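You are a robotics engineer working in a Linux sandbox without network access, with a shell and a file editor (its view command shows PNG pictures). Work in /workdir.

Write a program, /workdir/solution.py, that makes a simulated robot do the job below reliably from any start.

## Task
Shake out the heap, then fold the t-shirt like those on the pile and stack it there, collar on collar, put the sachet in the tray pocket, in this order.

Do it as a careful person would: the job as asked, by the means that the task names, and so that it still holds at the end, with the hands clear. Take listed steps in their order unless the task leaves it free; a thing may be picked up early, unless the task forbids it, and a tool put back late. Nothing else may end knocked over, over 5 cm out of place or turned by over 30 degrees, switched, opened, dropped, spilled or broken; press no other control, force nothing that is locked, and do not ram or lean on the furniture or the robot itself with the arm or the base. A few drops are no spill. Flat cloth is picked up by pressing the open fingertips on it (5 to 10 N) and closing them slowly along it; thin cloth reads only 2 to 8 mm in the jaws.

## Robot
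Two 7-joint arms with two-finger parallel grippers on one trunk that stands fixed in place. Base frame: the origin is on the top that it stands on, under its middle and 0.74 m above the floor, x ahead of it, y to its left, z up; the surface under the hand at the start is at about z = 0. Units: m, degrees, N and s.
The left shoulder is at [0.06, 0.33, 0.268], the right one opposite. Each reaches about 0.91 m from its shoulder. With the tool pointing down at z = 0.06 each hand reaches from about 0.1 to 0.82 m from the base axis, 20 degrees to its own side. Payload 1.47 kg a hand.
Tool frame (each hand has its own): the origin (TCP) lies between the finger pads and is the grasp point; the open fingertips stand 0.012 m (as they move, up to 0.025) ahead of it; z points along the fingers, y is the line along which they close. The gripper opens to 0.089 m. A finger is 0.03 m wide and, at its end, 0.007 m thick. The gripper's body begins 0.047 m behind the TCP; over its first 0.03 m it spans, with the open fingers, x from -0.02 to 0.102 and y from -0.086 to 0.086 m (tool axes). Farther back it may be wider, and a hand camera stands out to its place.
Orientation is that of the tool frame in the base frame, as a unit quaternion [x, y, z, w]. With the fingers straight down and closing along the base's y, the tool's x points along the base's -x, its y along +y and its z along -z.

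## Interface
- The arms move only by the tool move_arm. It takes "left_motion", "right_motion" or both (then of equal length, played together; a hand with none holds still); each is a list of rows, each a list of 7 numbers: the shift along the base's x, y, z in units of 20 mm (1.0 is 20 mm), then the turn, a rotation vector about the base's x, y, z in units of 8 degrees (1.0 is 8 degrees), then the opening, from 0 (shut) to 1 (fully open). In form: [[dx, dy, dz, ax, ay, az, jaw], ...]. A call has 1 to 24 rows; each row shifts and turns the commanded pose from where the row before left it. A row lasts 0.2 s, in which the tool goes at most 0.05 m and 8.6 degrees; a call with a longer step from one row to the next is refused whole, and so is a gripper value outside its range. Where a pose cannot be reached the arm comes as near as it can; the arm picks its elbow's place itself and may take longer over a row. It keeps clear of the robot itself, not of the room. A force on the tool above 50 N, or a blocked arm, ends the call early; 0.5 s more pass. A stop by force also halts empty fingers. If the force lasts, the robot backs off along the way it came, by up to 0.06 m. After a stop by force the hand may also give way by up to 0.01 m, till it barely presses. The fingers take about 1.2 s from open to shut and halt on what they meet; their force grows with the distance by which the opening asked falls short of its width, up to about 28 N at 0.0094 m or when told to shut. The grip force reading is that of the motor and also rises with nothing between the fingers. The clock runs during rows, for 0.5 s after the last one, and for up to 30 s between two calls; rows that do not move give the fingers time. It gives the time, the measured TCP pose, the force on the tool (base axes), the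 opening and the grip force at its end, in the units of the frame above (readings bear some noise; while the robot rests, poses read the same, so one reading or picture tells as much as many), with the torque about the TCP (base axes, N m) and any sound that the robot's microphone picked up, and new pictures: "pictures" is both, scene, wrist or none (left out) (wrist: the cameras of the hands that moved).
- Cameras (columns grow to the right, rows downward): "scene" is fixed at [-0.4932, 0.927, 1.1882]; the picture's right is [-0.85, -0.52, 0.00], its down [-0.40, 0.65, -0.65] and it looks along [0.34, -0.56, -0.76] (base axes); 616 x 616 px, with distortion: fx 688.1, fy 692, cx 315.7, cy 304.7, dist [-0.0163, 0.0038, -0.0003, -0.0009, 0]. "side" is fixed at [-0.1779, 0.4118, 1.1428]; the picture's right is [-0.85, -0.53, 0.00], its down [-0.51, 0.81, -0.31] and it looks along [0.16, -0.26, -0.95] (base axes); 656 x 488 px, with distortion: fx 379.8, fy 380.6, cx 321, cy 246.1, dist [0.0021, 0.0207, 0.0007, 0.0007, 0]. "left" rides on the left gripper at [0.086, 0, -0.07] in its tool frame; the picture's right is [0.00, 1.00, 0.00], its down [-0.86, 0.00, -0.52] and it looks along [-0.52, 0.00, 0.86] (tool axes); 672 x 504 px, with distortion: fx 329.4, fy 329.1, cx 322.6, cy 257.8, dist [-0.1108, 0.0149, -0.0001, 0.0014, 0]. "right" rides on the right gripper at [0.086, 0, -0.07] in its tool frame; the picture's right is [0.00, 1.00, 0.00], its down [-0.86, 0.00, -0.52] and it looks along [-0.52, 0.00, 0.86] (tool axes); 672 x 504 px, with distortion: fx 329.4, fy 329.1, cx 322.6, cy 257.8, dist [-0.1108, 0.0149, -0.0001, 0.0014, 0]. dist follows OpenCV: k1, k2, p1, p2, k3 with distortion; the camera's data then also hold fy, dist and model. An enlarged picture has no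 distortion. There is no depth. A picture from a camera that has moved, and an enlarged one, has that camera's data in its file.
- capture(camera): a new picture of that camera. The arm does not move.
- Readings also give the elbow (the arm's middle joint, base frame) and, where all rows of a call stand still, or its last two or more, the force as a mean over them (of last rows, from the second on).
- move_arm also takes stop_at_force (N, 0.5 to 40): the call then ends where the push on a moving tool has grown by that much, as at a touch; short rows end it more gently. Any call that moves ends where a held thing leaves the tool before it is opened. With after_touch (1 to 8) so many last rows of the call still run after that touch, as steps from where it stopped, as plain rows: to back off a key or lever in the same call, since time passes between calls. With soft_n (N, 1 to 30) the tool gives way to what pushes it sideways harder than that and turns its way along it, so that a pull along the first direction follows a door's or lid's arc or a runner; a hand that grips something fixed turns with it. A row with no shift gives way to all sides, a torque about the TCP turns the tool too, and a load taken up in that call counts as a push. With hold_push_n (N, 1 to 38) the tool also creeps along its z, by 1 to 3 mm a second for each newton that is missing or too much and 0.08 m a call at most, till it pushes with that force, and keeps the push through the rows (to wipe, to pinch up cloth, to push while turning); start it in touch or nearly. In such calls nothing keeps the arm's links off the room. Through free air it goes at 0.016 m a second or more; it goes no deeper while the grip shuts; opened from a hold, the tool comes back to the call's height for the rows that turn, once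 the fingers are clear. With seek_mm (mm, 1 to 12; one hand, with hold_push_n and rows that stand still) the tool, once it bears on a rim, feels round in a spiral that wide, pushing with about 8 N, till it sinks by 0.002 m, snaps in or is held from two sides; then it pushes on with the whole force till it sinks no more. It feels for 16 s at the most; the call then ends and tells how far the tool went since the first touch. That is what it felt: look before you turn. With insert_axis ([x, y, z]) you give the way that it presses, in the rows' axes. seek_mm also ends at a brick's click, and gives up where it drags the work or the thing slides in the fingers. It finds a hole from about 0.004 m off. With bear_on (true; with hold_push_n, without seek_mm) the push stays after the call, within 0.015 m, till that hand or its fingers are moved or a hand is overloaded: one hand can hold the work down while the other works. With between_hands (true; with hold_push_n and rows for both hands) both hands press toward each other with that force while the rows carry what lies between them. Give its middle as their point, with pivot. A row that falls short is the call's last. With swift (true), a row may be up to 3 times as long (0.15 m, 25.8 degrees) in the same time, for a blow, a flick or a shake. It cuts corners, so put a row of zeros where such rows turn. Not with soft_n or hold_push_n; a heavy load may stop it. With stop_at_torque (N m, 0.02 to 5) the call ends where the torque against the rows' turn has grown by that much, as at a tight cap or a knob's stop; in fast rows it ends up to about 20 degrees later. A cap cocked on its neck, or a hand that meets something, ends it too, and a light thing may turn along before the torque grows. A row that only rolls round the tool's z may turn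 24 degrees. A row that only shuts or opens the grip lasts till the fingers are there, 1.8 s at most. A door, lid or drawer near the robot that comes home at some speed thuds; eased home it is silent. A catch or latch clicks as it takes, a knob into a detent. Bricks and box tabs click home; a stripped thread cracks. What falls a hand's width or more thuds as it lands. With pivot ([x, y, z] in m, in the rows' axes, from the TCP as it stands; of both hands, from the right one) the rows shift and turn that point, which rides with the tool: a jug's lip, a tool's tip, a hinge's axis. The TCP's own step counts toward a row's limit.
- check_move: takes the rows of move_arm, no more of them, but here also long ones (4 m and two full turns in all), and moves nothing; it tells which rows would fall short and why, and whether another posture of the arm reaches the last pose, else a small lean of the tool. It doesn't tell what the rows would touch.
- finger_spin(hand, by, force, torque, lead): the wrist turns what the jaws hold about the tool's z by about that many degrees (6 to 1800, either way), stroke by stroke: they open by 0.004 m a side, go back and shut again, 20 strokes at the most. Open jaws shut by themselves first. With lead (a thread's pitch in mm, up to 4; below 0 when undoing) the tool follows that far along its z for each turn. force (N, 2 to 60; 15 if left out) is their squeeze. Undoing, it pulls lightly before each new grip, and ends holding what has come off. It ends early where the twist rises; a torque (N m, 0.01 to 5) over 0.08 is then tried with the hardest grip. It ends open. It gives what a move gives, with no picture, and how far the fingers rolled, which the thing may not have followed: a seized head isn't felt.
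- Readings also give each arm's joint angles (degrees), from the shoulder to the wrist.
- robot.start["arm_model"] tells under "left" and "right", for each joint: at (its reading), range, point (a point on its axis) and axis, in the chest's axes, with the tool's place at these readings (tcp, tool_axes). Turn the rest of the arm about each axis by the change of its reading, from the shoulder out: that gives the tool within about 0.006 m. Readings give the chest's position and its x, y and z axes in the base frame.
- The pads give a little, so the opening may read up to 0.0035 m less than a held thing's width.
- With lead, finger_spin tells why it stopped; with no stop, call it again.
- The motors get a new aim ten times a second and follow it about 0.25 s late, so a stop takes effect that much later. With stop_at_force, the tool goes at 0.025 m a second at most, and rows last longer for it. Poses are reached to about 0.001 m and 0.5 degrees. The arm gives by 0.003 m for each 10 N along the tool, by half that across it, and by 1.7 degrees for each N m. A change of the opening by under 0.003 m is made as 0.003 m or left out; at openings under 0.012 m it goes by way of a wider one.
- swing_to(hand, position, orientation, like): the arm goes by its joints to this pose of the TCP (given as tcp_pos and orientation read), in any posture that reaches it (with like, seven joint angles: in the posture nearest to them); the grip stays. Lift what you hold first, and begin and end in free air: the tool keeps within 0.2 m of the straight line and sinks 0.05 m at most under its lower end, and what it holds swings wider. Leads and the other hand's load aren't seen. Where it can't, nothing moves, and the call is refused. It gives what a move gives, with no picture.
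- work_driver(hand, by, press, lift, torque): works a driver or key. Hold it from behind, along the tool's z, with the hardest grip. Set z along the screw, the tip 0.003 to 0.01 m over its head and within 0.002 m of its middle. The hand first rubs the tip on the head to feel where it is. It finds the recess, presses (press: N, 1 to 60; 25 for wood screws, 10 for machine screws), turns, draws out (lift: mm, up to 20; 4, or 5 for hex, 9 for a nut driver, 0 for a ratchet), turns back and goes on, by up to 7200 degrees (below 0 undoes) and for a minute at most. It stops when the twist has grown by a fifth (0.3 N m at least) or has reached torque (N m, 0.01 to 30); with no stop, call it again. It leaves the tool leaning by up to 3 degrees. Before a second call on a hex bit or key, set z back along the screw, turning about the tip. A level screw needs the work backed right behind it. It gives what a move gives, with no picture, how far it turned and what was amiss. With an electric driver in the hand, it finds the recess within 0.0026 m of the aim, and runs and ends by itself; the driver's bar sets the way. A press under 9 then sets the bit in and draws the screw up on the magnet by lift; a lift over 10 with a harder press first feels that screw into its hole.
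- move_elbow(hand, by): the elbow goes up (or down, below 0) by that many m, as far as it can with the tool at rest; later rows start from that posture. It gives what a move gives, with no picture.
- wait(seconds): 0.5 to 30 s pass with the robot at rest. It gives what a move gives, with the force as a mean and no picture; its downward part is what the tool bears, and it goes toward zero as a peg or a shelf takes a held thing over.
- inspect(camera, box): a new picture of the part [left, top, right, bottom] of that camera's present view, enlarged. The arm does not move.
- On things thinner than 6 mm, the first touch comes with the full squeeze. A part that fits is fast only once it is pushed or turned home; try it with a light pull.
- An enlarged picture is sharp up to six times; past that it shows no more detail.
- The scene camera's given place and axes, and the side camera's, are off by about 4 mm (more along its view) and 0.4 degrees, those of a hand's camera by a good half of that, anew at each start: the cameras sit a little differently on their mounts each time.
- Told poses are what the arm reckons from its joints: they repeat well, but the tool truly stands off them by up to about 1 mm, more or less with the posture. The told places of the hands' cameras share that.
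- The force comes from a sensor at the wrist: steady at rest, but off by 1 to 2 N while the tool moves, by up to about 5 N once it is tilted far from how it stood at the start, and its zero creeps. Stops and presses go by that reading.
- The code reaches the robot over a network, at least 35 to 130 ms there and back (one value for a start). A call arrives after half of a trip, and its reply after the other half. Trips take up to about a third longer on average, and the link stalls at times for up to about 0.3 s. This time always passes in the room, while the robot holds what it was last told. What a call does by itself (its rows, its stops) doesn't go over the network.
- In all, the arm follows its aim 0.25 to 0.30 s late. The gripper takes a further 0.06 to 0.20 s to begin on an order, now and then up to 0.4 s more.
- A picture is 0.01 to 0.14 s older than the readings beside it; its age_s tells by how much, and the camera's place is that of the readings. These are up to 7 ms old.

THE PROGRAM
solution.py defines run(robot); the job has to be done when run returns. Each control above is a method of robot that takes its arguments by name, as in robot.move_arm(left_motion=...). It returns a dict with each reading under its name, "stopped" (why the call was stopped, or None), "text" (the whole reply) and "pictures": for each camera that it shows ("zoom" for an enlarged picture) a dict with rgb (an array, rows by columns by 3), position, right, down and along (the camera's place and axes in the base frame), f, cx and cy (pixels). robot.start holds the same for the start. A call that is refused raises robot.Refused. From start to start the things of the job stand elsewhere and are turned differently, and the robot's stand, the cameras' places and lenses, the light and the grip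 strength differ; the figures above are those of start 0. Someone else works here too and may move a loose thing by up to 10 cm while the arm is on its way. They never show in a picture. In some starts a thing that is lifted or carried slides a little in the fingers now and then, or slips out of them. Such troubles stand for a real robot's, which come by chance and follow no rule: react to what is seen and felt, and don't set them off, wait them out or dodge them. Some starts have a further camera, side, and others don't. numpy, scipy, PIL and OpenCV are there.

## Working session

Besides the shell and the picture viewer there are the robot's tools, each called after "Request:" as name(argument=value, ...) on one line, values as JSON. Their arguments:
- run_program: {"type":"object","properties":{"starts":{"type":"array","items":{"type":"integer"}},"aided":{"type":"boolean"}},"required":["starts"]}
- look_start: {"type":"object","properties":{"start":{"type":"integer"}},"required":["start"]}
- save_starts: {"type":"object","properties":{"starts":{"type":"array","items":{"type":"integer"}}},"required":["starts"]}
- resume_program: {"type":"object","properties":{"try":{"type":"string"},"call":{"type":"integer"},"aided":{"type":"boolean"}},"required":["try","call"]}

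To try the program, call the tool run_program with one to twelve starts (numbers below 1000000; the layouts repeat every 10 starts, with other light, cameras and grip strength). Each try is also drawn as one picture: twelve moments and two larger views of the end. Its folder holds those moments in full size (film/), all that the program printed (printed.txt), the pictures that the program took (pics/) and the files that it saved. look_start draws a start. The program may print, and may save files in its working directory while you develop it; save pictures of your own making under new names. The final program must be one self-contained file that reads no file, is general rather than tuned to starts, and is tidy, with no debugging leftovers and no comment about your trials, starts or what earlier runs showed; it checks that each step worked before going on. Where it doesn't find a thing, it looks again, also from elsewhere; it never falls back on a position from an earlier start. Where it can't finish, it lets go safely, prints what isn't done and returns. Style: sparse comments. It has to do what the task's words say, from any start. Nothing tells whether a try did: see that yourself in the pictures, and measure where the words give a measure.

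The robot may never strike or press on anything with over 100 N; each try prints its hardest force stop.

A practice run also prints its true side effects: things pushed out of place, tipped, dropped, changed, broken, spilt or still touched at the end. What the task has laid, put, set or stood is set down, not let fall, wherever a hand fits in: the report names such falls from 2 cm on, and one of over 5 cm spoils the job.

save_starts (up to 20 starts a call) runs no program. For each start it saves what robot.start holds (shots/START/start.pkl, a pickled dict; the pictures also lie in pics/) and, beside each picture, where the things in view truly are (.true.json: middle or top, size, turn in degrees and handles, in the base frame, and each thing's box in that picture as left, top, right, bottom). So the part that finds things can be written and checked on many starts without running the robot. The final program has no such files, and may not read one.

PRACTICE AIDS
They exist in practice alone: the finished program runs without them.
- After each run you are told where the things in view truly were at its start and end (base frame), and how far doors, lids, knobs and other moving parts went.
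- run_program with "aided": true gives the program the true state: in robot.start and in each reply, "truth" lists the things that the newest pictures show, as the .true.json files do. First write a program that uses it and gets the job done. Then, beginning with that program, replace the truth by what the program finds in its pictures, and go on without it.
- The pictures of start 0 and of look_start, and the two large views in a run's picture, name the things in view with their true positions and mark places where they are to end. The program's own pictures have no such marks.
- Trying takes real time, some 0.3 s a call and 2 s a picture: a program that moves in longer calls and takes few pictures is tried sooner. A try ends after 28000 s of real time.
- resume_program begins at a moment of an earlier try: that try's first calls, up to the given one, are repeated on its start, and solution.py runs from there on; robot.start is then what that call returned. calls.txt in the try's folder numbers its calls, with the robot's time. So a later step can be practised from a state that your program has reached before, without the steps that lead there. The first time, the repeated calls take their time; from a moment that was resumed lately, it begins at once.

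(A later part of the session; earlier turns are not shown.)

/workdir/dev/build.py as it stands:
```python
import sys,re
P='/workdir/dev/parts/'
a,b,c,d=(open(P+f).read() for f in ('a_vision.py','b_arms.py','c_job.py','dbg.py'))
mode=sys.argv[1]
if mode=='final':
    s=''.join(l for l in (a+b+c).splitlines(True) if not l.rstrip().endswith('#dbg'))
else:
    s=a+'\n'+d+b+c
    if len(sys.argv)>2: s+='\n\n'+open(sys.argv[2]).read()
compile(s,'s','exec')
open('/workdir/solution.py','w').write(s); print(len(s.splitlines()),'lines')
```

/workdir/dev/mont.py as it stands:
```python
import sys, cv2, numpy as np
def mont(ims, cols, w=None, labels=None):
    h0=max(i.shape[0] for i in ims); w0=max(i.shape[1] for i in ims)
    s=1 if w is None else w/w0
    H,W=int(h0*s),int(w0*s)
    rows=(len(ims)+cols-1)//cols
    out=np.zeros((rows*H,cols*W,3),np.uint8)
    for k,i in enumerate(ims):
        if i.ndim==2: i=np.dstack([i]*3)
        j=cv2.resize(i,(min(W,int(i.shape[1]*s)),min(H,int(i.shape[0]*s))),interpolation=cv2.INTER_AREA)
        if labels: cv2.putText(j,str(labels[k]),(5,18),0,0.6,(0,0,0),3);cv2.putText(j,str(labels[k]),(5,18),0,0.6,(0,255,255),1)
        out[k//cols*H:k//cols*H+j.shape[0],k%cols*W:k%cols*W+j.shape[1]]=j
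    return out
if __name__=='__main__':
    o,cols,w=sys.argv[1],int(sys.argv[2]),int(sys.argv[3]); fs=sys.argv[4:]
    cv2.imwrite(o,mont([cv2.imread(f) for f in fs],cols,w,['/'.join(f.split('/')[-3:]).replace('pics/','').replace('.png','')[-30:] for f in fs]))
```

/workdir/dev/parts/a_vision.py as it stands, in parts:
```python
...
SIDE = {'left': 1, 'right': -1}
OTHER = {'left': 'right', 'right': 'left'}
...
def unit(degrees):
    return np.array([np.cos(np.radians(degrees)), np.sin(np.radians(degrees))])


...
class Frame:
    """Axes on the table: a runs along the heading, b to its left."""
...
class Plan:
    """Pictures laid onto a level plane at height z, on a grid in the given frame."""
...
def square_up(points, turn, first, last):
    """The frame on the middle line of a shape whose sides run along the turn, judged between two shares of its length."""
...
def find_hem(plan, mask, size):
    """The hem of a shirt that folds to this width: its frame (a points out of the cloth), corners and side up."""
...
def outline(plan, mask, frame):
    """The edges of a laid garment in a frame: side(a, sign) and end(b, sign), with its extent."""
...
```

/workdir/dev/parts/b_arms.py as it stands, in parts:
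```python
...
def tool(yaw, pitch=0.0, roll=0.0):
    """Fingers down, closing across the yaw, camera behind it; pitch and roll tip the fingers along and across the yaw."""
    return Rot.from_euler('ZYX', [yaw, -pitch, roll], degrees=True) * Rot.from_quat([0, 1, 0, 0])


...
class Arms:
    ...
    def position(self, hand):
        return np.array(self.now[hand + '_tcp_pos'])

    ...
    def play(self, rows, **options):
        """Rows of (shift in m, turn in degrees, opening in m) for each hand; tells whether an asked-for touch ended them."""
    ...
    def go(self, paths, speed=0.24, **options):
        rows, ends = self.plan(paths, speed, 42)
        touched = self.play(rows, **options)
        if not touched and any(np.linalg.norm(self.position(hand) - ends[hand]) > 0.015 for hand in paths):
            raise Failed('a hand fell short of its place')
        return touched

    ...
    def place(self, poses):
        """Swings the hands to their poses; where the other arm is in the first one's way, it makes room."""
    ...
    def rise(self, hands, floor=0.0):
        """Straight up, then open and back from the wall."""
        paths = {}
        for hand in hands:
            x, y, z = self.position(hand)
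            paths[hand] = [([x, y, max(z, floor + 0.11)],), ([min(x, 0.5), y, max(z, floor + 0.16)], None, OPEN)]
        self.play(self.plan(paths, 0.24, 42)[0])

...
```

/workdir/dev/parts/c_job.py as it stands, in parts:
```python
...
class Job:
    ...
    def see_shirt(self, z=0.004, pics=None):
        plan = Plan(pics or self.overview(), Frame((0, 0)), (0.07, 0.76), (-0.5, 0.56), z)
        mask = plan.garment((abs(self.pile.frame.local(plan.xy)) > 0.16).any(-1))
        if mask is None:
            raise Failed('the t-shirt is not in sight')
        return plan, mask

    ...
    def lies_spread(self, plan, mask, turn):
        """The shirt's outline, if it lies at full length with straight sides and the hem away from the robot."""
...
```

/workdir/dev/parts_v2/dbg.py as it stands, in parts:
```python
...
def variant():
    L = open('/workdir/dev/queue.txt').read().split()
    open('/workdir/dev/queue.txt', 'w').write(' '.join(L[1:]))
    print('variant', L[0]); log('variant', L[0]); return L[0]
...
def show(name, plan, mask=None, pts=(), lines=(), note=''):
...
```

View /workdir/view/a.jpg

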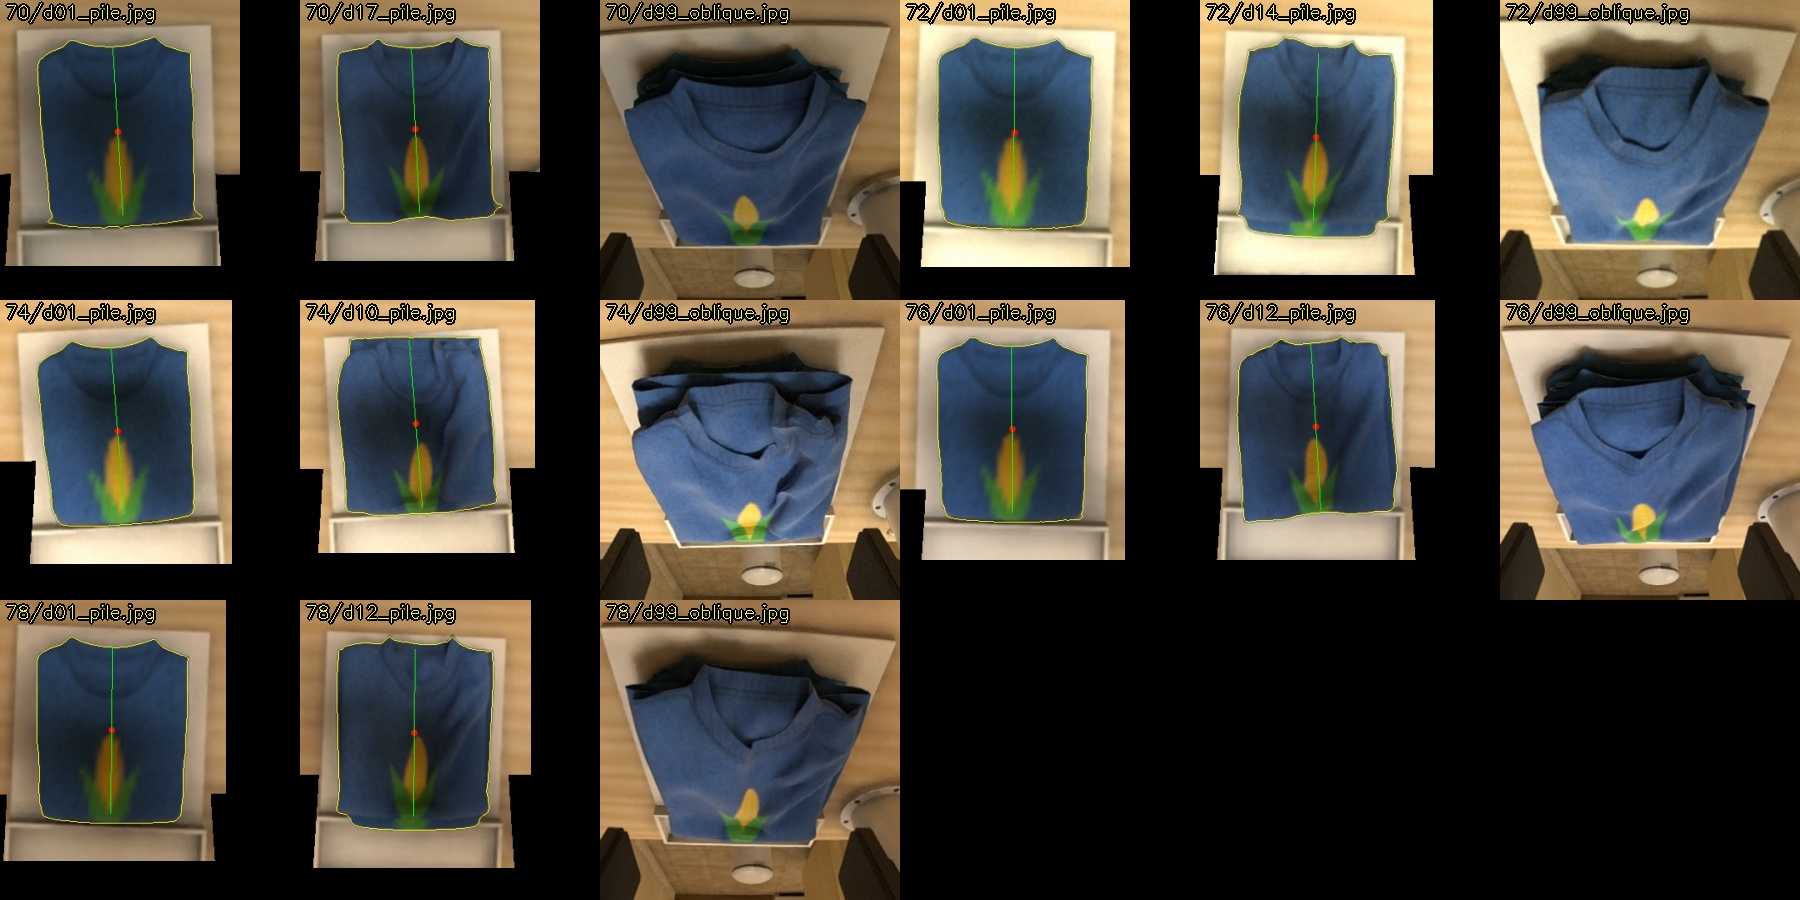

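```bash
cd /workdir && for s in 70 71 72 73 74 75 76 77 78 79; do echo == $s; grep -E "flat|side \[|_side|side [-\[]|FAILED|packet|pull " runs/025_start$s/log.txt | grep -v " pull " | sed -E 's/flat \{turn: ([-0-9.]+), mid: (\[[^]]*\]), length: ([0-9.]+), lo: (\[[^]]*\]), hi: (\[[^]]*\]), slope: ([0-9.]+), sleeves: /flat t\1 L\3 sl\6 /; s/frame: F//; s/, z: 0.015//' | grep -v "side -\?1 {" | cut -c1-150; done
```

```text
== 70
@48 flat t0.012 L0.439 sl0.046 {1: 1.304, -1: 1.088}, narrowest: 0.866, area: 0.139}
@56 flat t-8.501 L0.438 sl0.040 {1: 1.402, -1: 1.125}, narrowest: 0.869, area: 0.145}
@64 flat t2.205 L0.432 sl0.037 {1: 1.399, -1: 1.152}, narrowest: 0.871, area: 0.144}
@72 flat t-12.773 L0.439 sl0.039 {1: 1.409, -1: 1.126}, narrowest: 0.867, area: 0.145}
@80 flat t2.698 L0.431 sl0.037 {1: 1.392, -1: 1.152}, narrowest: 0.866, area: 0.143}
@99 flat t-0.097 L0.433 sl0.037 {1: 1.086, -1: 1.374}, narrowest: 0.886, area: 0.144}
@107 flat t11.203 L0.422 sl0.040 {1: 1.360, -1: 1.418}, narrowest: 0.875, area: 0.145}
@115 flat t-5.013 L0.429 sl0.035 {1: 1.400, -1: 1.379}, narrowest: 0.882, area: 0.147}
@127 d13 side [-0.005 -0.003 -0.002 -0.002 -0.004 -0.006 -0.006 -0.007]
@139 d14 side [-0.007 -0.004 -0.002 -0.002 -0.002 -0.005 -0.003 -0.001]
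@151 d15 packet {([ 0.528 -0.008] -6.1), width: 0.185, length: 0.220, fill: 0.943, out: 0.001, motif: [-0.067  0.003]}
@159 d16 packet {([0.465 0.558] 4.9), width: 0.188, length: 0.226, fill: 0.954, out: 0.002, motif: [-0.065  0.002]}
== 71
@48 flat t2.505 L0.438 sl0.042 {1: 1.329, -1: 1.267}, narrowest: 0.857, area: 0.142}
@61 d06 side [-0.005 -0.001  0.001  0.002  0.001  0.    -0.002 -0.003]
@73 d07 side [-0.003 -0.002 -0.001 -0.001 -0.001 -0.004 -0.004 -0.004]
@85 d08 packet {([0.532 0.021] 4.6), width: 0.195, length: 0.223, fill: 0.941, out: 0.002, motif: [-0.069  0.006]}
@93 d09 packet {([0.45  0.577] 7.7), width: 0.202, length: 0.228, fill: 0.950, out: 0.003, motif: [-0.067  0.009]}
@93 FAILED the folded t-shirt is not neat
== 72
@48 flat t1.439 L0.444 sl0.046 {1: 1.288, -1: 1.018}, narrowest: 0.843, area: 0.139}
@56 flat t-9.473 L0.441 sl0.041 {1: 1.408, -1: 1.111}, narrowest: 0.871, area: 0.146}
@64 flat t3.287 L0.434 sl0.038 {1: 1.383, -1: 1.159}, narrowest: 0.864, area: 0.145}
@72 flat t-13.403 L0.442 sl0.042 {1: 1.412, -1: 1.134}, narrowest: 0.869, area: 0.147}
@80 flat t3.290 L0.432 sl0.039 {1: 1.390, -1: 1.160}, narrowest: 0.860, area: 0.144}
@92 d10 side [-0.006 -0.007 -0.008 -0.011 -0.014 -0.016 -0.018 -0.023]
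@104 d11 side [-0.002 -0.001 -0.001 -0.003 -0.004 -0.007 -0.007 -0.007]
@116 d12 packet {([0.521 0.061] 3.4), width: 0.188, length: 0.226, fill: 0.922, out: 0.004, motif: [-0.076  0.   ]}
@124 d13 packet {([0.467 0.561] 1.1), width: 0.194, length: 0.233, fill: 0.936, out: 0.002, motif: [-0.069  0.   ]}
== 73
@48 flat t1.880 L0.443 sl0.077 {1: 1.075, -1: 0.975}, narrowest: 0.807, area: 0.127}
@54 FAILED stopped in row 4 (left hand): the held thing left the tool; the commanded pose is now the measured one
@151 flat t-1.454 L0.439 sl0.047 {1: 0.948, -1: 1.124}, narrowest: 0.858, area: 0.132}
@159 flat t12.687 L0.427 sl0.041 {1: 1.267, -1: 1.212}, narrowest: 0.828, area: 0.138}
@167 flat t-4.461 L0.433 sl0.038 {1: 1.289, -1: 1.196}, narrowest: 0.842, area: 0.141}
@175 flat t-13.855 L0.433 sl0.041 {1: 1.316, -1: 1.181}, narrowest: 0.847, area: 0.141}
@183 flat t4.815 L0.426 sl0.038 {1: 1.358, -1: 1.213}, narrowest: 0.826, area: 0.139}
@202 flat t0.139 L0.423 sl0.039 {1: 1.054, -1: 1.175}, narrowest: 0.861, area: 0.134}
@210 flat t14.025 L0.424 sl0.043 {1: 1.343, -1: 1.220}, narrowest: 0.836, area: 0.139}
== 74
@48 flat t1.244 L0.440 sl0.043 {1: 1.345, -1: 1.303}, narrowest: 0.863, area: 0.142}
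@61 d06 side [-0.016 -0.011 -0.008 -0.007 -0.008 -0.008 -0.008 -0.009]
@74 d07 side [-0.008 -0.007 -0.005 -0.005 -0.006 -0.01  -0.01  -0.009]
@86 d08 packet {([0.523 0.026] 3.3), width: 0.182, length: 0.211, fill: 0.931, out: 0.002, motif: [-0.075  0.004]}
@94 d09 packet {([0.446 0.597] 5.1), width: 0.195, length: 0.207, fill: 0.952, out: 0.003, motif: [-0.065  0.003]}
== 75
@48 flat t1.714 L0.444 sl0.070 {1: 1.191, -1: 1.231}, narrowest: 0.833, area: 0.135}
@56 flat t12.911 L0.435 sl0.048 {1: 1.384, -1: 1.399}, narrowest: 0.872, area: 0.144}
@64 flat t-3.124 L0.436 sl0.042 {1: 1.409, -1: 1.390}, narrowest: 0.880, area: 0.147}
@76 d08 side [-0.003 -0.002 -0.001 -0.001 -0.003 -0.002 -0.002 -0.   ]
@88 d09 side [-0.001 -0.001  0.001 -0.002 -0.002 -0.002 -0.002 -0.001]
@100 d10 packet {([0.526 0.   ] -2.3), width: 0.190, length: 0.219, fill: 0.960, out: 0.002, motif: [-0.069  0.   ]}
@109 d11 packet {([0.475 0.656] 17.9), width: 0.199, length: 0.224, fill: 0.932, out: 0.002, motif: [-0.071  0.003]}
@109 FAILED the folded t-shirt is not neat
@115 FAILED the t-shirt is not in sight
@119 FAILED the t-shirt is not in sight
@123 FAILED the t-shirt is not in sight
@127 FAILED the t-shirt is not in sight
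@131 FAILED the t-shirt is not in sight
@135 FAILED the t-shirt is not in sight
@139 FAILED the t-shirt is not in sight
@143 FAILED the t-shirt is not in sight
== 76
@48 flat t3.984 L0.446 sl0.073 {1: 1.178, -1: 1.178}, narrowest: 0.816, area: 0.131}
@56 flat t12.070 L0.432 sl0.051 {1: 1.406, -1: 1.391}, narrowest: 0.857, area: 0.141}
@64 flat t-3.215 L0.432 sl0.041 {1: 1.428, -1: 1.399}, narrowest: 0.883, area: 0.146}
@76 d08 side [-0.008 -0.005 -0.005 -0.006 -0.005 -0.006 -0.005 -0.005]
@89 d09 side [-0.001  0.003  0.005  0.002  0.     0.001  0.001  0.   ]
@101 d10 packet {([0.53  0.004] -3.1), width: 0.188, length: 0.226, fill: 0.932, out: 0.002, motif: [-0.074 -0.001]}
@109 d11 packet {([0.489 0.57 ] 1.2), width: 0.191, length: 0.221, fill: 0.949, out: 0.003, motif: [-0.069  0.003]}
== 77
@48 flat t0.496 L0.438 sl0.041 {1: 1.112, -1: 1.020}, narrowest: 0.844, area: 0.134}
@56 flat t-9.647 L0.438 sl0.042 {1: 1.256, -1: 1.039}, narrowest: 0.878, area: 0.140}
@64 flat t3.044 L0.432 sl0.037 {1: 1.216, -1: 1.076}, narrowest: 0.876, area: 0.139}
@72 flat t-13.006 L0.439 sl0.041 {1: 1.240, -1: 1.049}, narrowest: 0.878, area: 0.141}
@80 flat t4.238 L0.423 sl0.039 {1: 1.200, -1: 1.085}, narrowest: 0.852, area: 0.135}
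@99 flat t-0.333 L0.420 sl0.048 {1: 1.083, -1: 1.079}, narrowest: 0.838, area: 0.129}
@107 flat t-15.139 L0.430 sl0.042 {1: 1.228, -1: 1.086}, narrowest: 0.876, area: 0.138}
@115 flat t1.428 L0.419 sl0.040 {1: 1.194, -1: 1.126}, narrowest: 0.841, area: 0.132}
@128 d13 side [ 0.007  0.007  0.003 -0.004 -0.011 -0.008 -0.006 -0.009]
@140 d14 side [-0.003 -0.004 -0.006 -0.011 -0.016 -0.021 -0.024 -0.028]
@140 FAILED a side fold is not straight
@181 FAILED a hand fell short of its place
== 78
@48 flat t1.731 L0.442 sl0.064 {1: 1.160, -1: 1.294}, narrowest: 0.825, area: 0.136}
@56 flat t12.020 L0.433 sl0.048 {1: 1.377, -1: 1.400}, narrowest: 0.871, area: 0.144}
@64 flat t-3.702 L0.431 sl0.037 {1: 1.411, -1: 1.403}, narrowest: 0.876, area: 0.147}
@77 d08 side [-0.005 -0.005 -0.005 -0.007 -0.008 -0.008 -0.007 -0.006]
@90 d09 side [-0.001  0.     0.     0.     0.001  0.002  0.004  0.007]
@102 d10 packet {([ 0.545 -0.005] -4.0), width: 0.182, length: 0.218, fill: 0.942, out: 0.005, motif: [-0.067 -0.   ]}
@110 d11 packet {([0.495 0.539] -0.1), width: 0.188, length: 0.222, fill: 0.954, out: 0.002, motif: [-0.067  0.   ]}
== 79
@48 flat t1.434 L0.439 sl0.045 {1: 1.306, -1: 1.296}, narrowest: 0.853, area: 0.141}
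@61 d06 side [-0.001  0.     0.002  0.003  0.003  0.002  0.003  0.003]
@74 d07 side [-0.001  0.002  0.003  0.004  0.002  0.    -0.    -0.   ]
@87 d08 packet {([0.53  0.028] 2.8), width: 0.203, length: 0.217, fill: 0.936, out: 0.003, motif: [-0.072  0.   ]}
@87 FAILED the folded t-shirt is not neat
```

```bash
cd /workdir && grep -E "wads|side -?1" runs/025_start7[02467]/log.txt | cut -c13-150; python - <<'E'
import cv2,glob,sys
sys.path.insert(0,'dev')
from mont import mont
fs=[glob.glob(f'runs/025_start{s}/d{k:02d}*')[0] for s,k in ((72,9),(72,10),(72,11),(77,12),(77,13),(77,14),(74,5),(74,6),(74,7))]
def br(f):
    im=cv2.imread(f); return cv2.convertScaleAbs(im,alpha=1.8)
cv2.imwrite('view/a.jpg',mont([br(f) for f in fs],3,560,[f.split('start')[1] for f in fs]))
E
```

```text
rt70/log.txt:@115 side -1 {right: [0.213, 0.127], left: [-0.070, 0.209]}
rt70/log.txt:@120 wads [0.004, 0.004]
rt70/log.txt:@127 side 1 {left: [0.213, 0.125], right: [-0.070, 0.209]}
rt70/log.txt:@132 wads [0.004, 0.004]
rt70/log.txt:@144 wads [0.005, 0.005]
rt72/log.txt:@80 side -1 {right: [0.215, 0.123], left: [-0.083, 0.172]}
rt72/log.txt:@85 wads [0.004, 0.004]
rt72/log.txt:@92 side 1 {left: [0.215, 0.124], right: [-0.066, 0.208]}
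rt72/log.txt:@97 wads [0.003, 0.004]
rt72/log.txt:@109 wads [0.004, 0.004]
rt74/log.txt:@48 side -1 {right: [0.218, 0.122], left: [-0.075, 0.192]}
rt74/log.txt:@53 wads [0.004, 0.004]
rt74/log.txt:@61 side 1 {left: [0.217, 0.125], right: [-0.069, 0.197]}
rt74/log.txt:@66 wads [0.004, 0.004]
rt74/log.txt:@79 wads [0.004, 0.004]
rt76/log.txt:@64 side -1 {right: [0.213, 0.128], left: [-0.080, 0.208]}
rt76/log.txt:@69 wads [0.004, 0.004]
rt76/log.txt:@76 side 1 {left: [0.214, 0.122], right: [-0.069, 0.210]}
rt76/log.txt:@81 wads [0.004, 0.005]
rt76/log.txt:@94 wads [0.004, 0.005]
rt77/log.txt:@115 side -1 {right: [0.208, 0.119], left: [-0.078, 0.164]}
rt77/log.txt:@120 wads [0.004, 0.004]
rt77/log.txt:@128 side 1 {left: [0.207, 0.119], right: [-0.075, 0.173]}
rt77/log.txt:@133 wads [0.004, 0.004]
```

View /workdir/view/a.jpg

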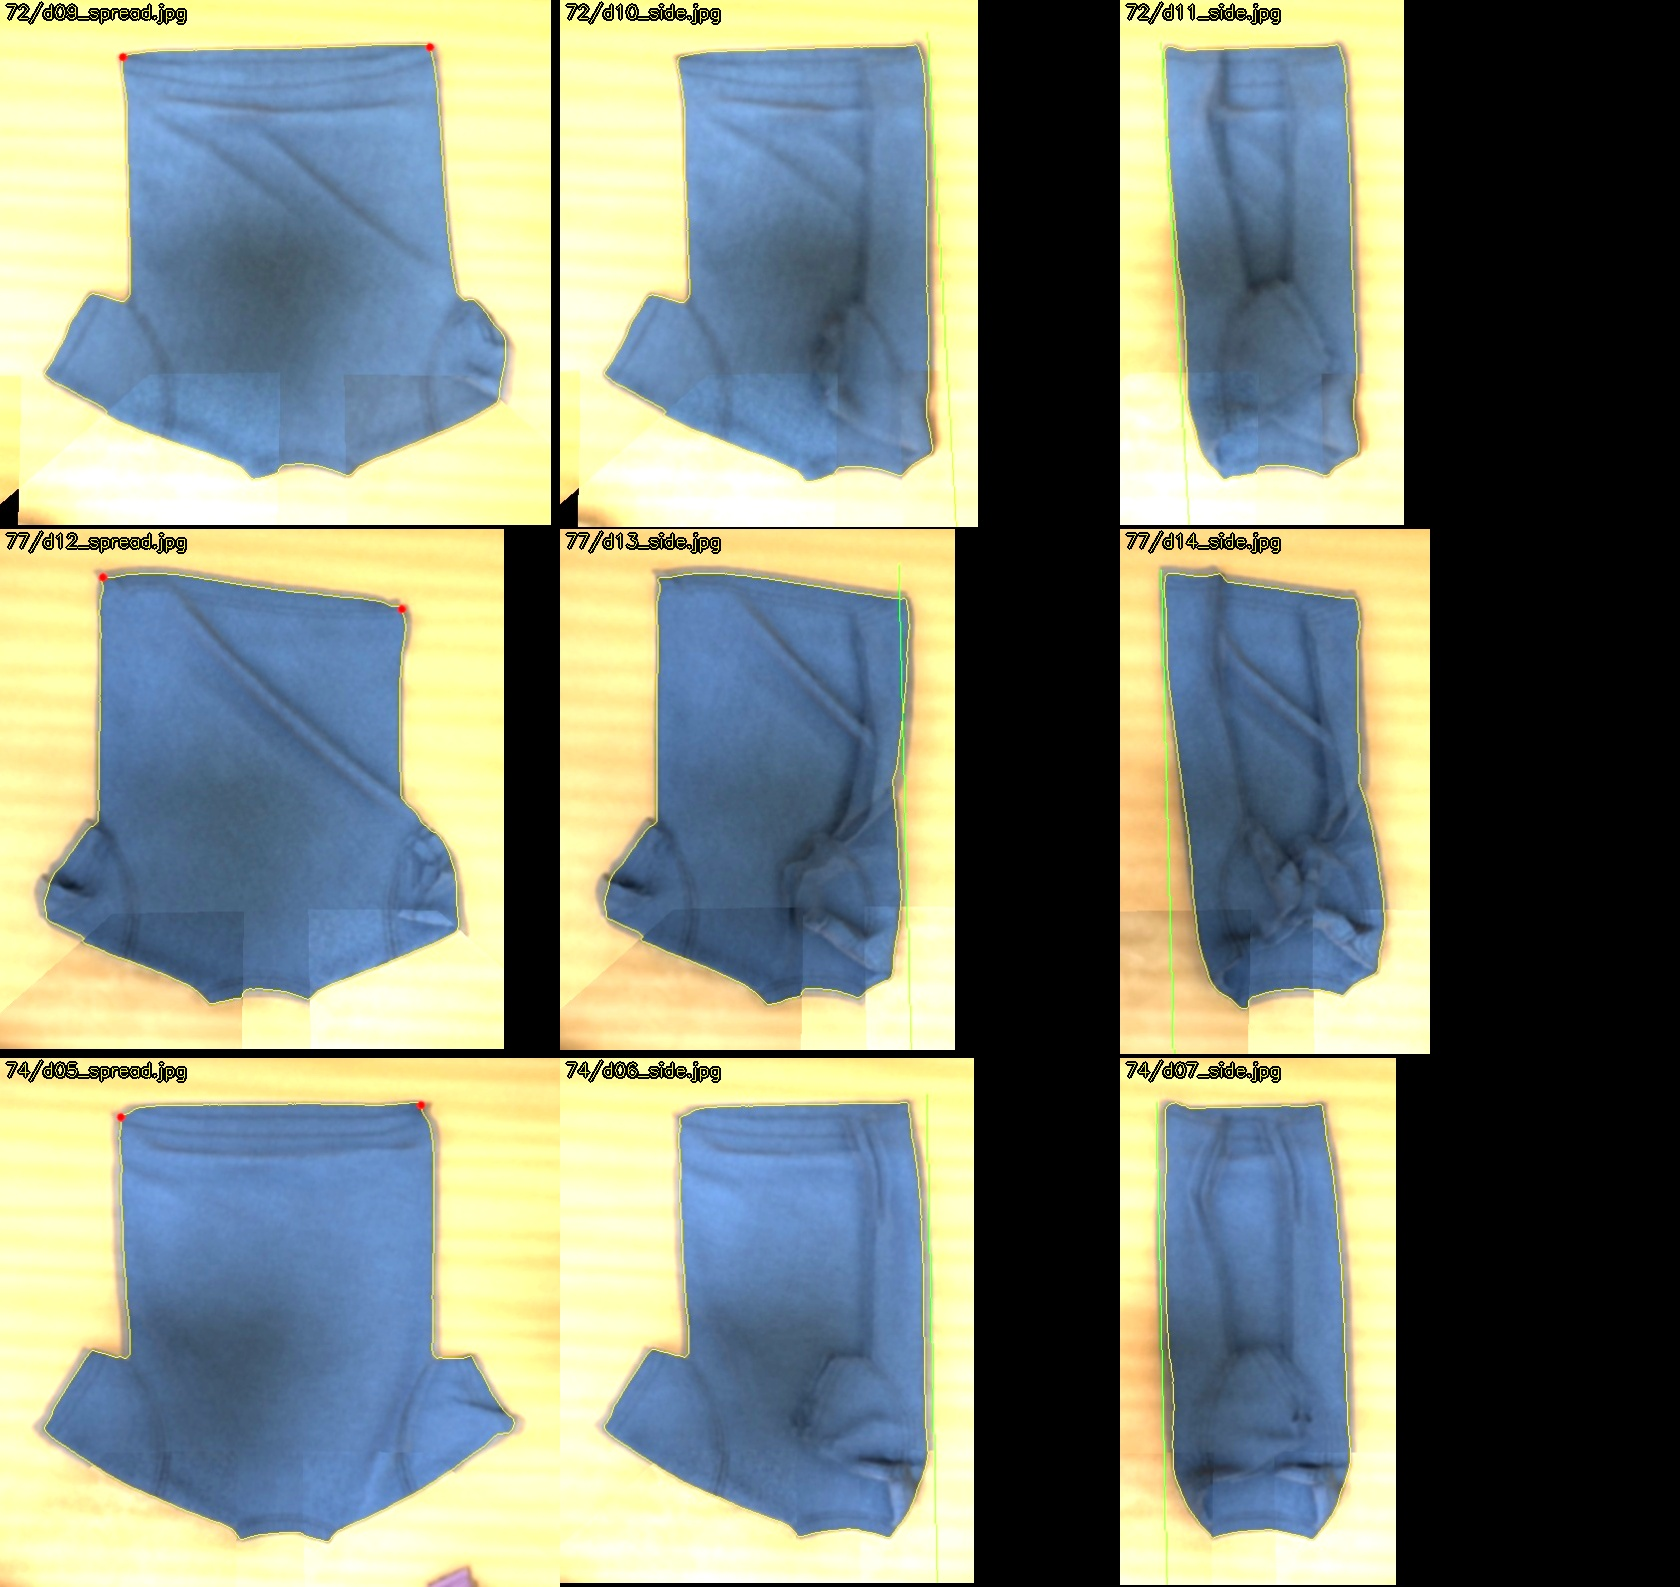

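```bash
cd /workdir && python - <<'E'
import cv2,glob,sys
import numpy as np
sys.path.insert(0,'dev')
from mont import mont
def pad(f):
    im=cv2.convertScaleAbs(cv2.imread(f),alpha=1.7); s=min(1,560/im.shape[0],600/im.shape[1]); im=cv2.resize(im,None,fx=s,fy=s); c=np.zeros((560,600,3),np.uint8); c[:im.shape[0],:im.shape[1]]=im[:560,:600]; return c
fs=[glob.glob(f'runs/025_start{s}/d{k:02d}*')[0] for s in range(70,80) for k in (3,4,5)]
cv2.imwrite('view/a.jpg',mont([pad(f) for f in fs],6,330,[f.split('start')[1][:6] for f in fs]))
E
```

```text
(no output)
```

View /workdir/view/a.jpg

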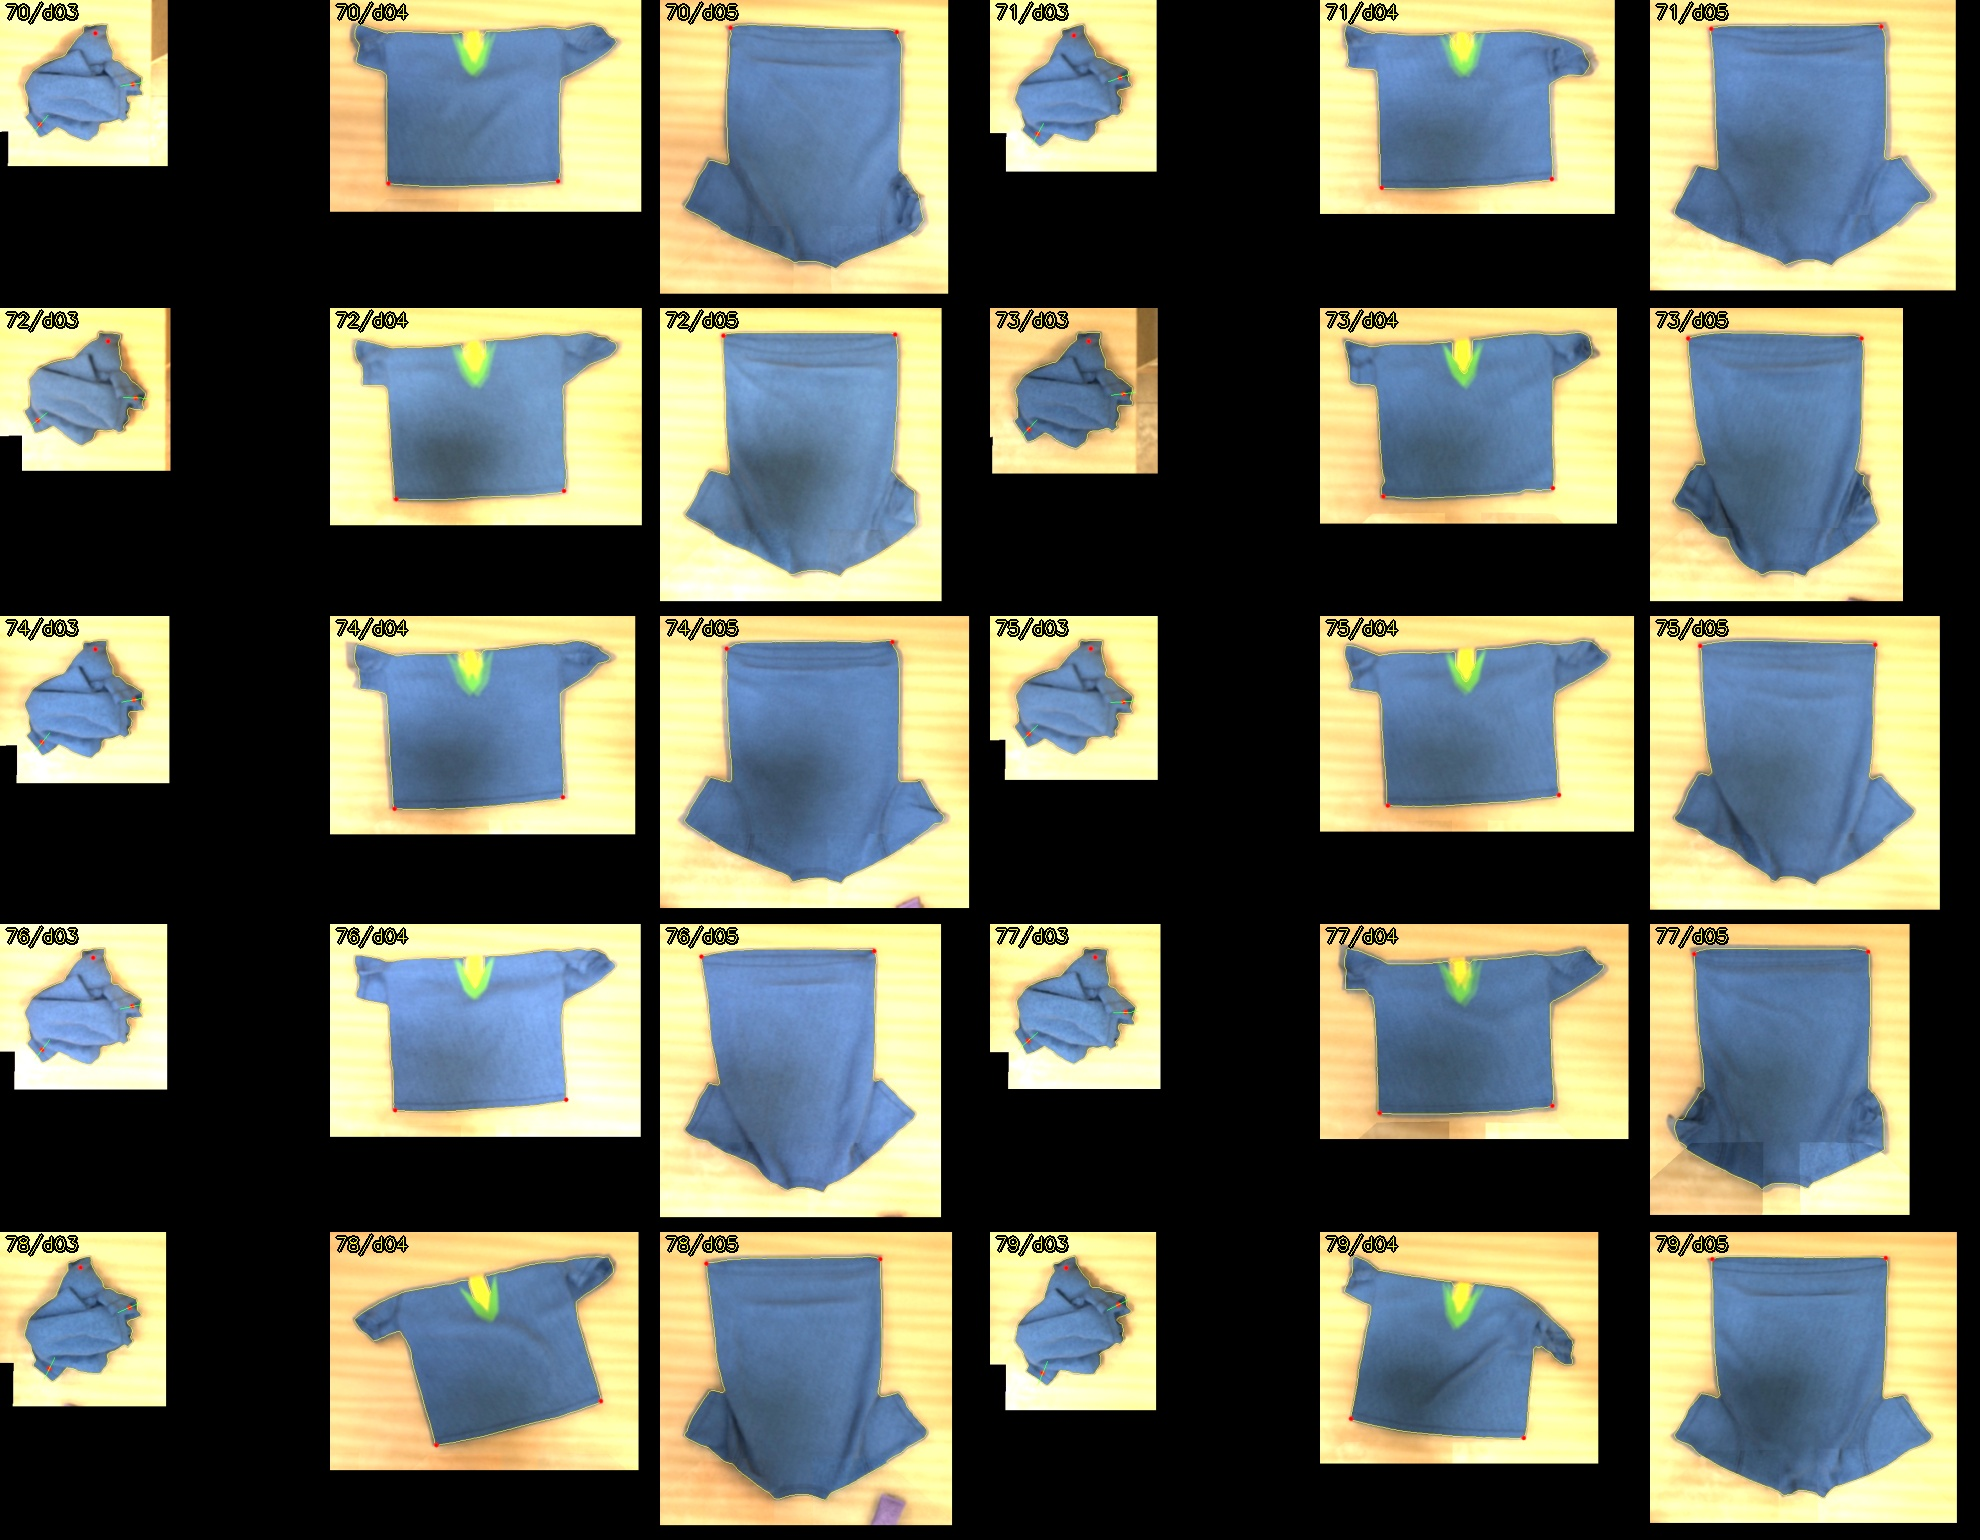

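```bash
cd /workdir && ls runs/025_start77/pics | head -50 | tr '\n' ' '; grep -n "capture" runs/025_start77/calls.txt | head -30
```

```text
000_left.json 000_left.png 000_right.json 000_right.png 000_scene.json 000_scene.png 000_side.json 000_side.png 004_left.json 004_left.png 005_right.json 005_right.png 007_left.json 007_left.png 010_left.json 010_left.png 012_left.json 012_left.png 013_right.json 013_right.png 016_right.json 016_right.png 037_left.json 037_left.png 038_right.json 038_right.png 062_left.json 062_left.png 063_right.json 063_right.png 072_left.json 072_left.png 073_right.json 073_right.png 081_left.json 081_left.png 082_right.json 082_right.png 091_left.json 091_left.png 092_right.json 092_right.png 100_left.json 100_left.png 101_right.json 101_right.png 123_left.json 123_left.png 124_right.json 124_right.png 3:3 9.6 s capture
4:4 9.6 s capture
6:6 13.2 s capture
8:8 14.8 s capture
10:10 17.9 s capture
11:11 17.9 s capture
13:13 20.2 s capture
28:28 64.3 s capture
29:29 64.3 s capture
47:47 103.0 s capture
48:48 103.1 s capture
55:55 114.0 s capture
56:56 114.1 s capture
63:63 125.6 s capture
64:64 125.6 s capture
71:71 136.6 s capture
72:72 136.7 s capture
79:79 149.1 s capture
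80:80 149.2 s capture
98:98 186.1 s capture
99:99 186.2 s capture
106:106 197.7 s capture
107:107 197.8 s capture
114:114 209.4 s capture
115:115 209.5 s capture
127:127 240.6 s capture
128:128 240.6 s capture
139:139 269.9 s capture
140:140 269.9 s capture
143:143 272.0 s capture
```

```bash
cd /workdir && cat > dev/zoomc.py <<'E'
import sys,json,glob,cv2,numpy as np
sys.path.insert(0,'/workdir/dev')
from mont import mont
exec(open('/workdir/dev/parts/a_vision.py').read())
def load(f):
    p=json.load(open(f[:-4]+'.json')); p['rgb']=cv2.imread(f)[:,:,::-1]
    if 'f' not in p: p['f']=p['fx']
    return p
def crop(f,x,y,h=0.085):
    p=load(f); pl=Plan([p],Frame((x,y)),(-h,h),(-h,h),0.006,0.0005)
    im=np.moveaxis(pl.views[0][0],0,-1)[::-1,::-1,::-1]
    g=im[:,:,0]; return np.clip(im*170/np.percentile(g,30),0,255).astype(np.uint8)
if __name__=='__main__':
    ims=[];lab=[]
    for s in (70,72,73,77,75,71):
        fs=sorted(glob.glob(f'/workdir/runs/025_start{s}/pics/*_right.png'))
        for k,(x,y) in ((4,(0.55,-0.2)),(5,(0.3,-0.16)),(7,(0.3,-0.16))):
            ims.append(crop(fs[k],x,y)); lab.append(f'{s} {fs[k][-13:-10]}')
    cv2.imwrite('/workdir/view/a.jpg',mont(ims,6,330,lab))
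E
python dev/zoomc.py
```

```text
(no output)
```

View /workdir/view/a.jpg

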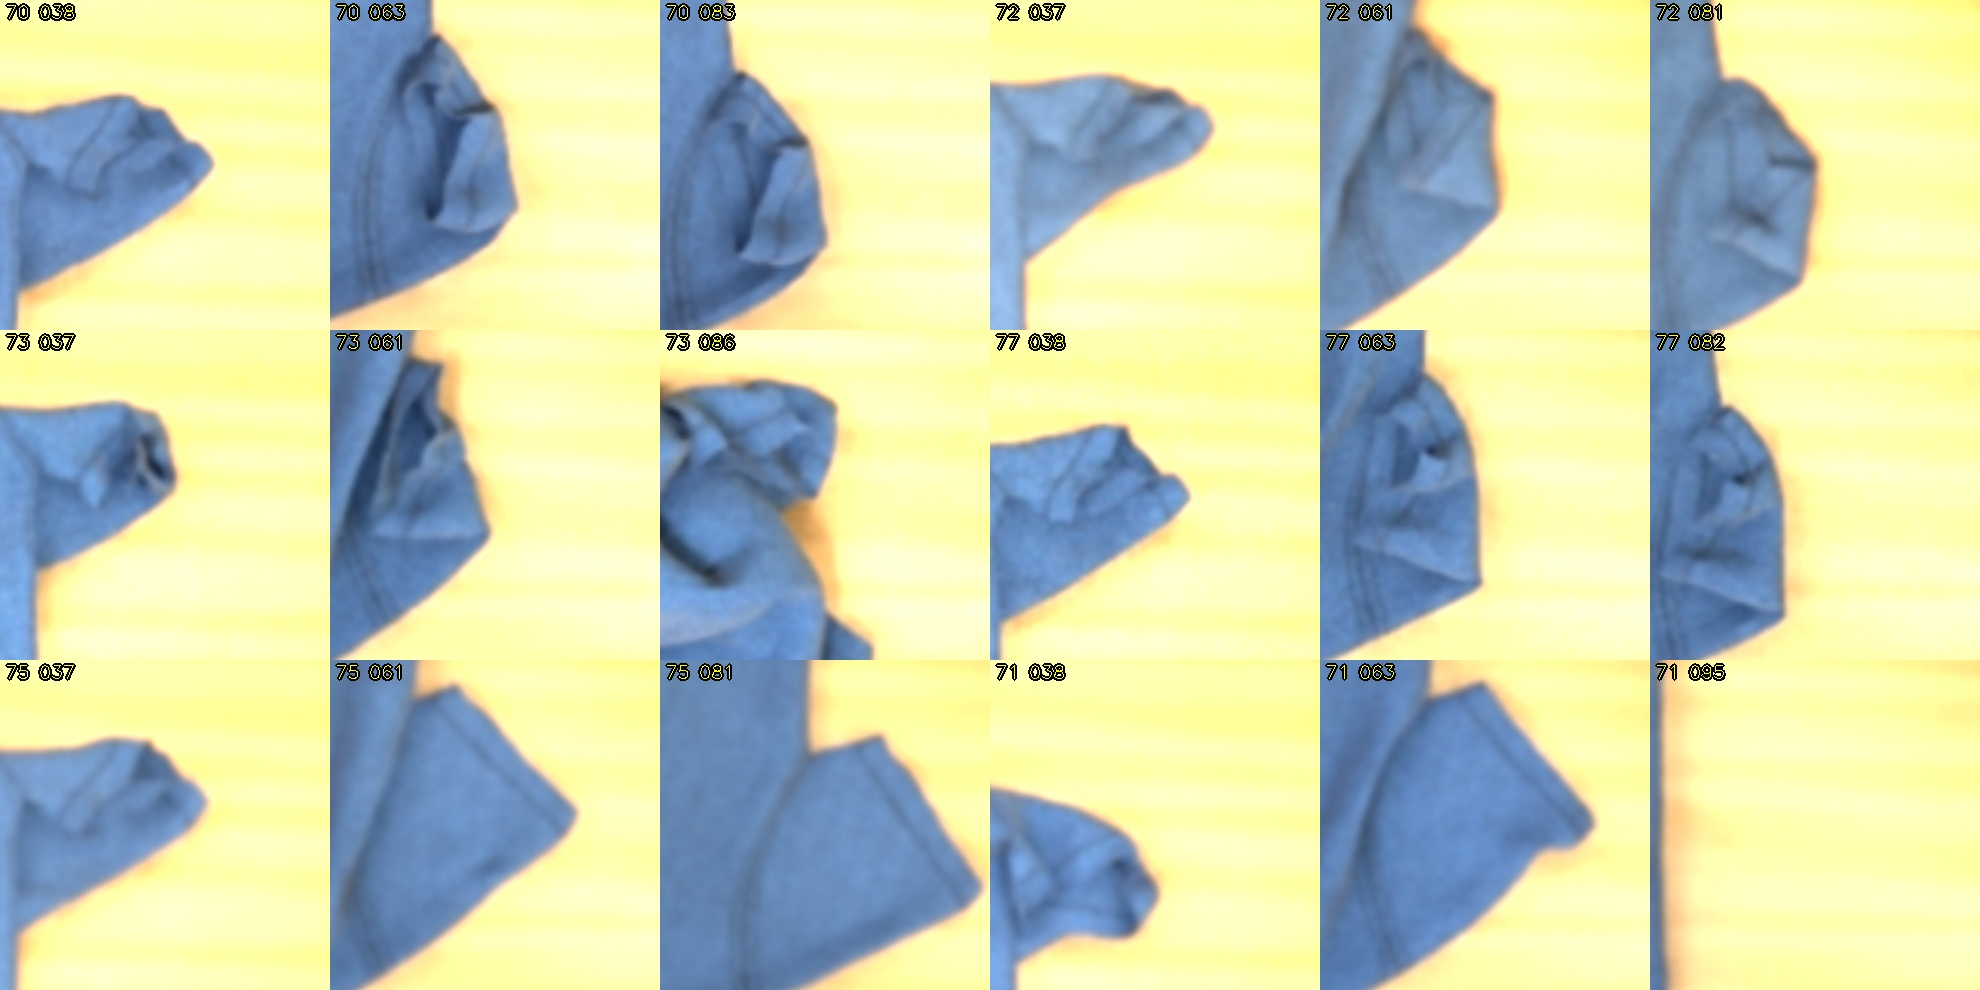

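```bash
cd /workdir && cat > dev/x3.py <<'E'
def state(job, name='spread'):
    plan, mask = job.see_shirt()
    hem = find_hem(plan, mask, job.pile.width)
    show(name, plan, mask, [], [], [hem and vars(hem)])
    job.lies_spread(plan, mask, hem.frame.turn if hem else 0)
    return outline(plan, mask, square_up(plan.xy[mask], hem.frame.turn if hem else 0, 0.58, 0.95))
def wipe(job, shirt, force, lift, pitch=0, jaw=0.004):
    arms = job.arms
    a, turn = shirt.hem - 0.31, tool(shirt.frame.turn)
    at = {hand: shirt.frame(a, side * 0.085) for hand, side in SIDE.items()}
    arms.place({hand: ([*shirt.frame(a, side * 0.12), 0.15], turn) for hand, side in SIDE.items()})
    arms.go({hand: [([*shirt.frame(a, side * 0.1), 0.08], None, jaw), ([*at[hand], 0.032], tool(shirt.frame.turn, 0, -side * pitch))] for hand, side in SIDE.items()})
    for hand, side in SIDE.items():
        arms.play({OTHER[hand]: [[0] * 6 + [jaw]] * 6}, hold_push_n=12, bear_on=True)
        out = side * unit(shirt.frame.turn + 90)
        if lift is None:
            arms.play({hand: [[0] * 6 + [jaw]] * 6 + [[*0.02 * out, 0, 0, 0, 0, jaw]] * 10}, hold_push_n=force)
        else:
            arms.play({hand: [[0] * 6 + [jaw]] * 8}, hold_push_n=force)
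            arms.play({hand: [[0, 0, lift, 0, 0, 0, jaw]] + [[*0.02 * out, 0, 0, 0, 0, jaw]] * 10})
        if hand == 'left':
            arms.go({hand: [([*arms.position(hand)[:2], 0.07],), ([*at[hand], 0.07],), ([*at[hand], 0.032],)]})
    arms.rise(SIDE)
def run(robot):
    v = variant()
    job = Job(robot); arms = job.arms
    arms.wall = 0.698
    job.pile = pile = SimpleNamespace(frame=Frame([0.151, 0.581], 4.8), width=0.179, length=0.226, z=0.042)
    shirt = state(job)
    wipe(job, shirt, *eval(v))
    state(job, 'wiped')
E
python dev/build.py dev dev/x3.py && echo "(3,None) (3,0.002)" > dev/queue.txt
```

```text
1188 lines
```

Request:
resume_program(try="025_start77", call=48)

```text
start 77: the program crashed; ended at 120 s after 7 calls; force stops 1, the hardest at 50 N; side effects: cookout tee is still touched; picture: runs/026_start77/film.png
truly, at the start (base frame, m): blue t-shirt middle [0.342, -0.175, 0.028], its own corners (two of the hem, then the upper outer ends) [[0.281, -0.15, 0.002], [0.3, -0.24, 0.002], [0.327, -0.27, 0.001], [0.307, -0.088, 0.001]], the middle of its top edge [0.438, -0.206, 0.002], 21% lying open; sachet middle [0.076, -0.141, 0.011], turned -95.0 degrees; tray pocket top [-0.006, 0.576, 0.008], turned 88.0 degrees
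truly, at the end (base frame, m): blue t-shirt middle [0.383, 0.089, 0.005], its own corners (two of the hem, then the upper outer ends) [[0.611, 0.213, 0.015], [0.572, -0.074, 0.01], [0.299, -0.058, 0.02], [0.301, 0.324, 0.002]], the middle of its top edge [0.201, 0.107, 0.002], 87% lying open; sachet middle [0.076, -0.141, 0.011], turned -95.0 degrees; tray pocket top [-0.006, 0.576, 0.008], turned 88.0 degrees; folded t-shirt middle [0.161, 0.569, 0.039], turned -91.0 degrees; folded t-shirt middle [0.168, 0.569, 0.018], turned -92.0 degrees; linen tray middle [0.119, 0.573, 0.013], turned -92.0 degrees
variant (3,None)
Traceback (most recent call last):
  File "solution.py", line 1187, in run
    wipe(job, shirt, *eval(v))
    ~~~~^^^^^^^^^^^^^^^^^^^^^^
  File "solution.py", line 1174, in wipe
    arms.play({hand: [[0] * 6 + [jaw]] * 6 + [[*0.02 * out, 0, 0, 0, 0, jaw]] * 10}, hold_push_n=force)
    ~~~~~~~~~^^^^^^^^^^^^^^^^^^^^^^^^^^^^^^^^^^^^^^^^^^^^^^^^^^^^^^^^^^^^^^^^^^^^^^^^^^^^^^^^^^^^^^^^^^
  File "solution.py", line 502, in play
    raise Failed(stopped)
<run_path>.Failed: stopped in row 13 (right hand): the force on the tool passed its limit at 50 N (the readings are from after the stop); the commanded pose is now the measured one
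```

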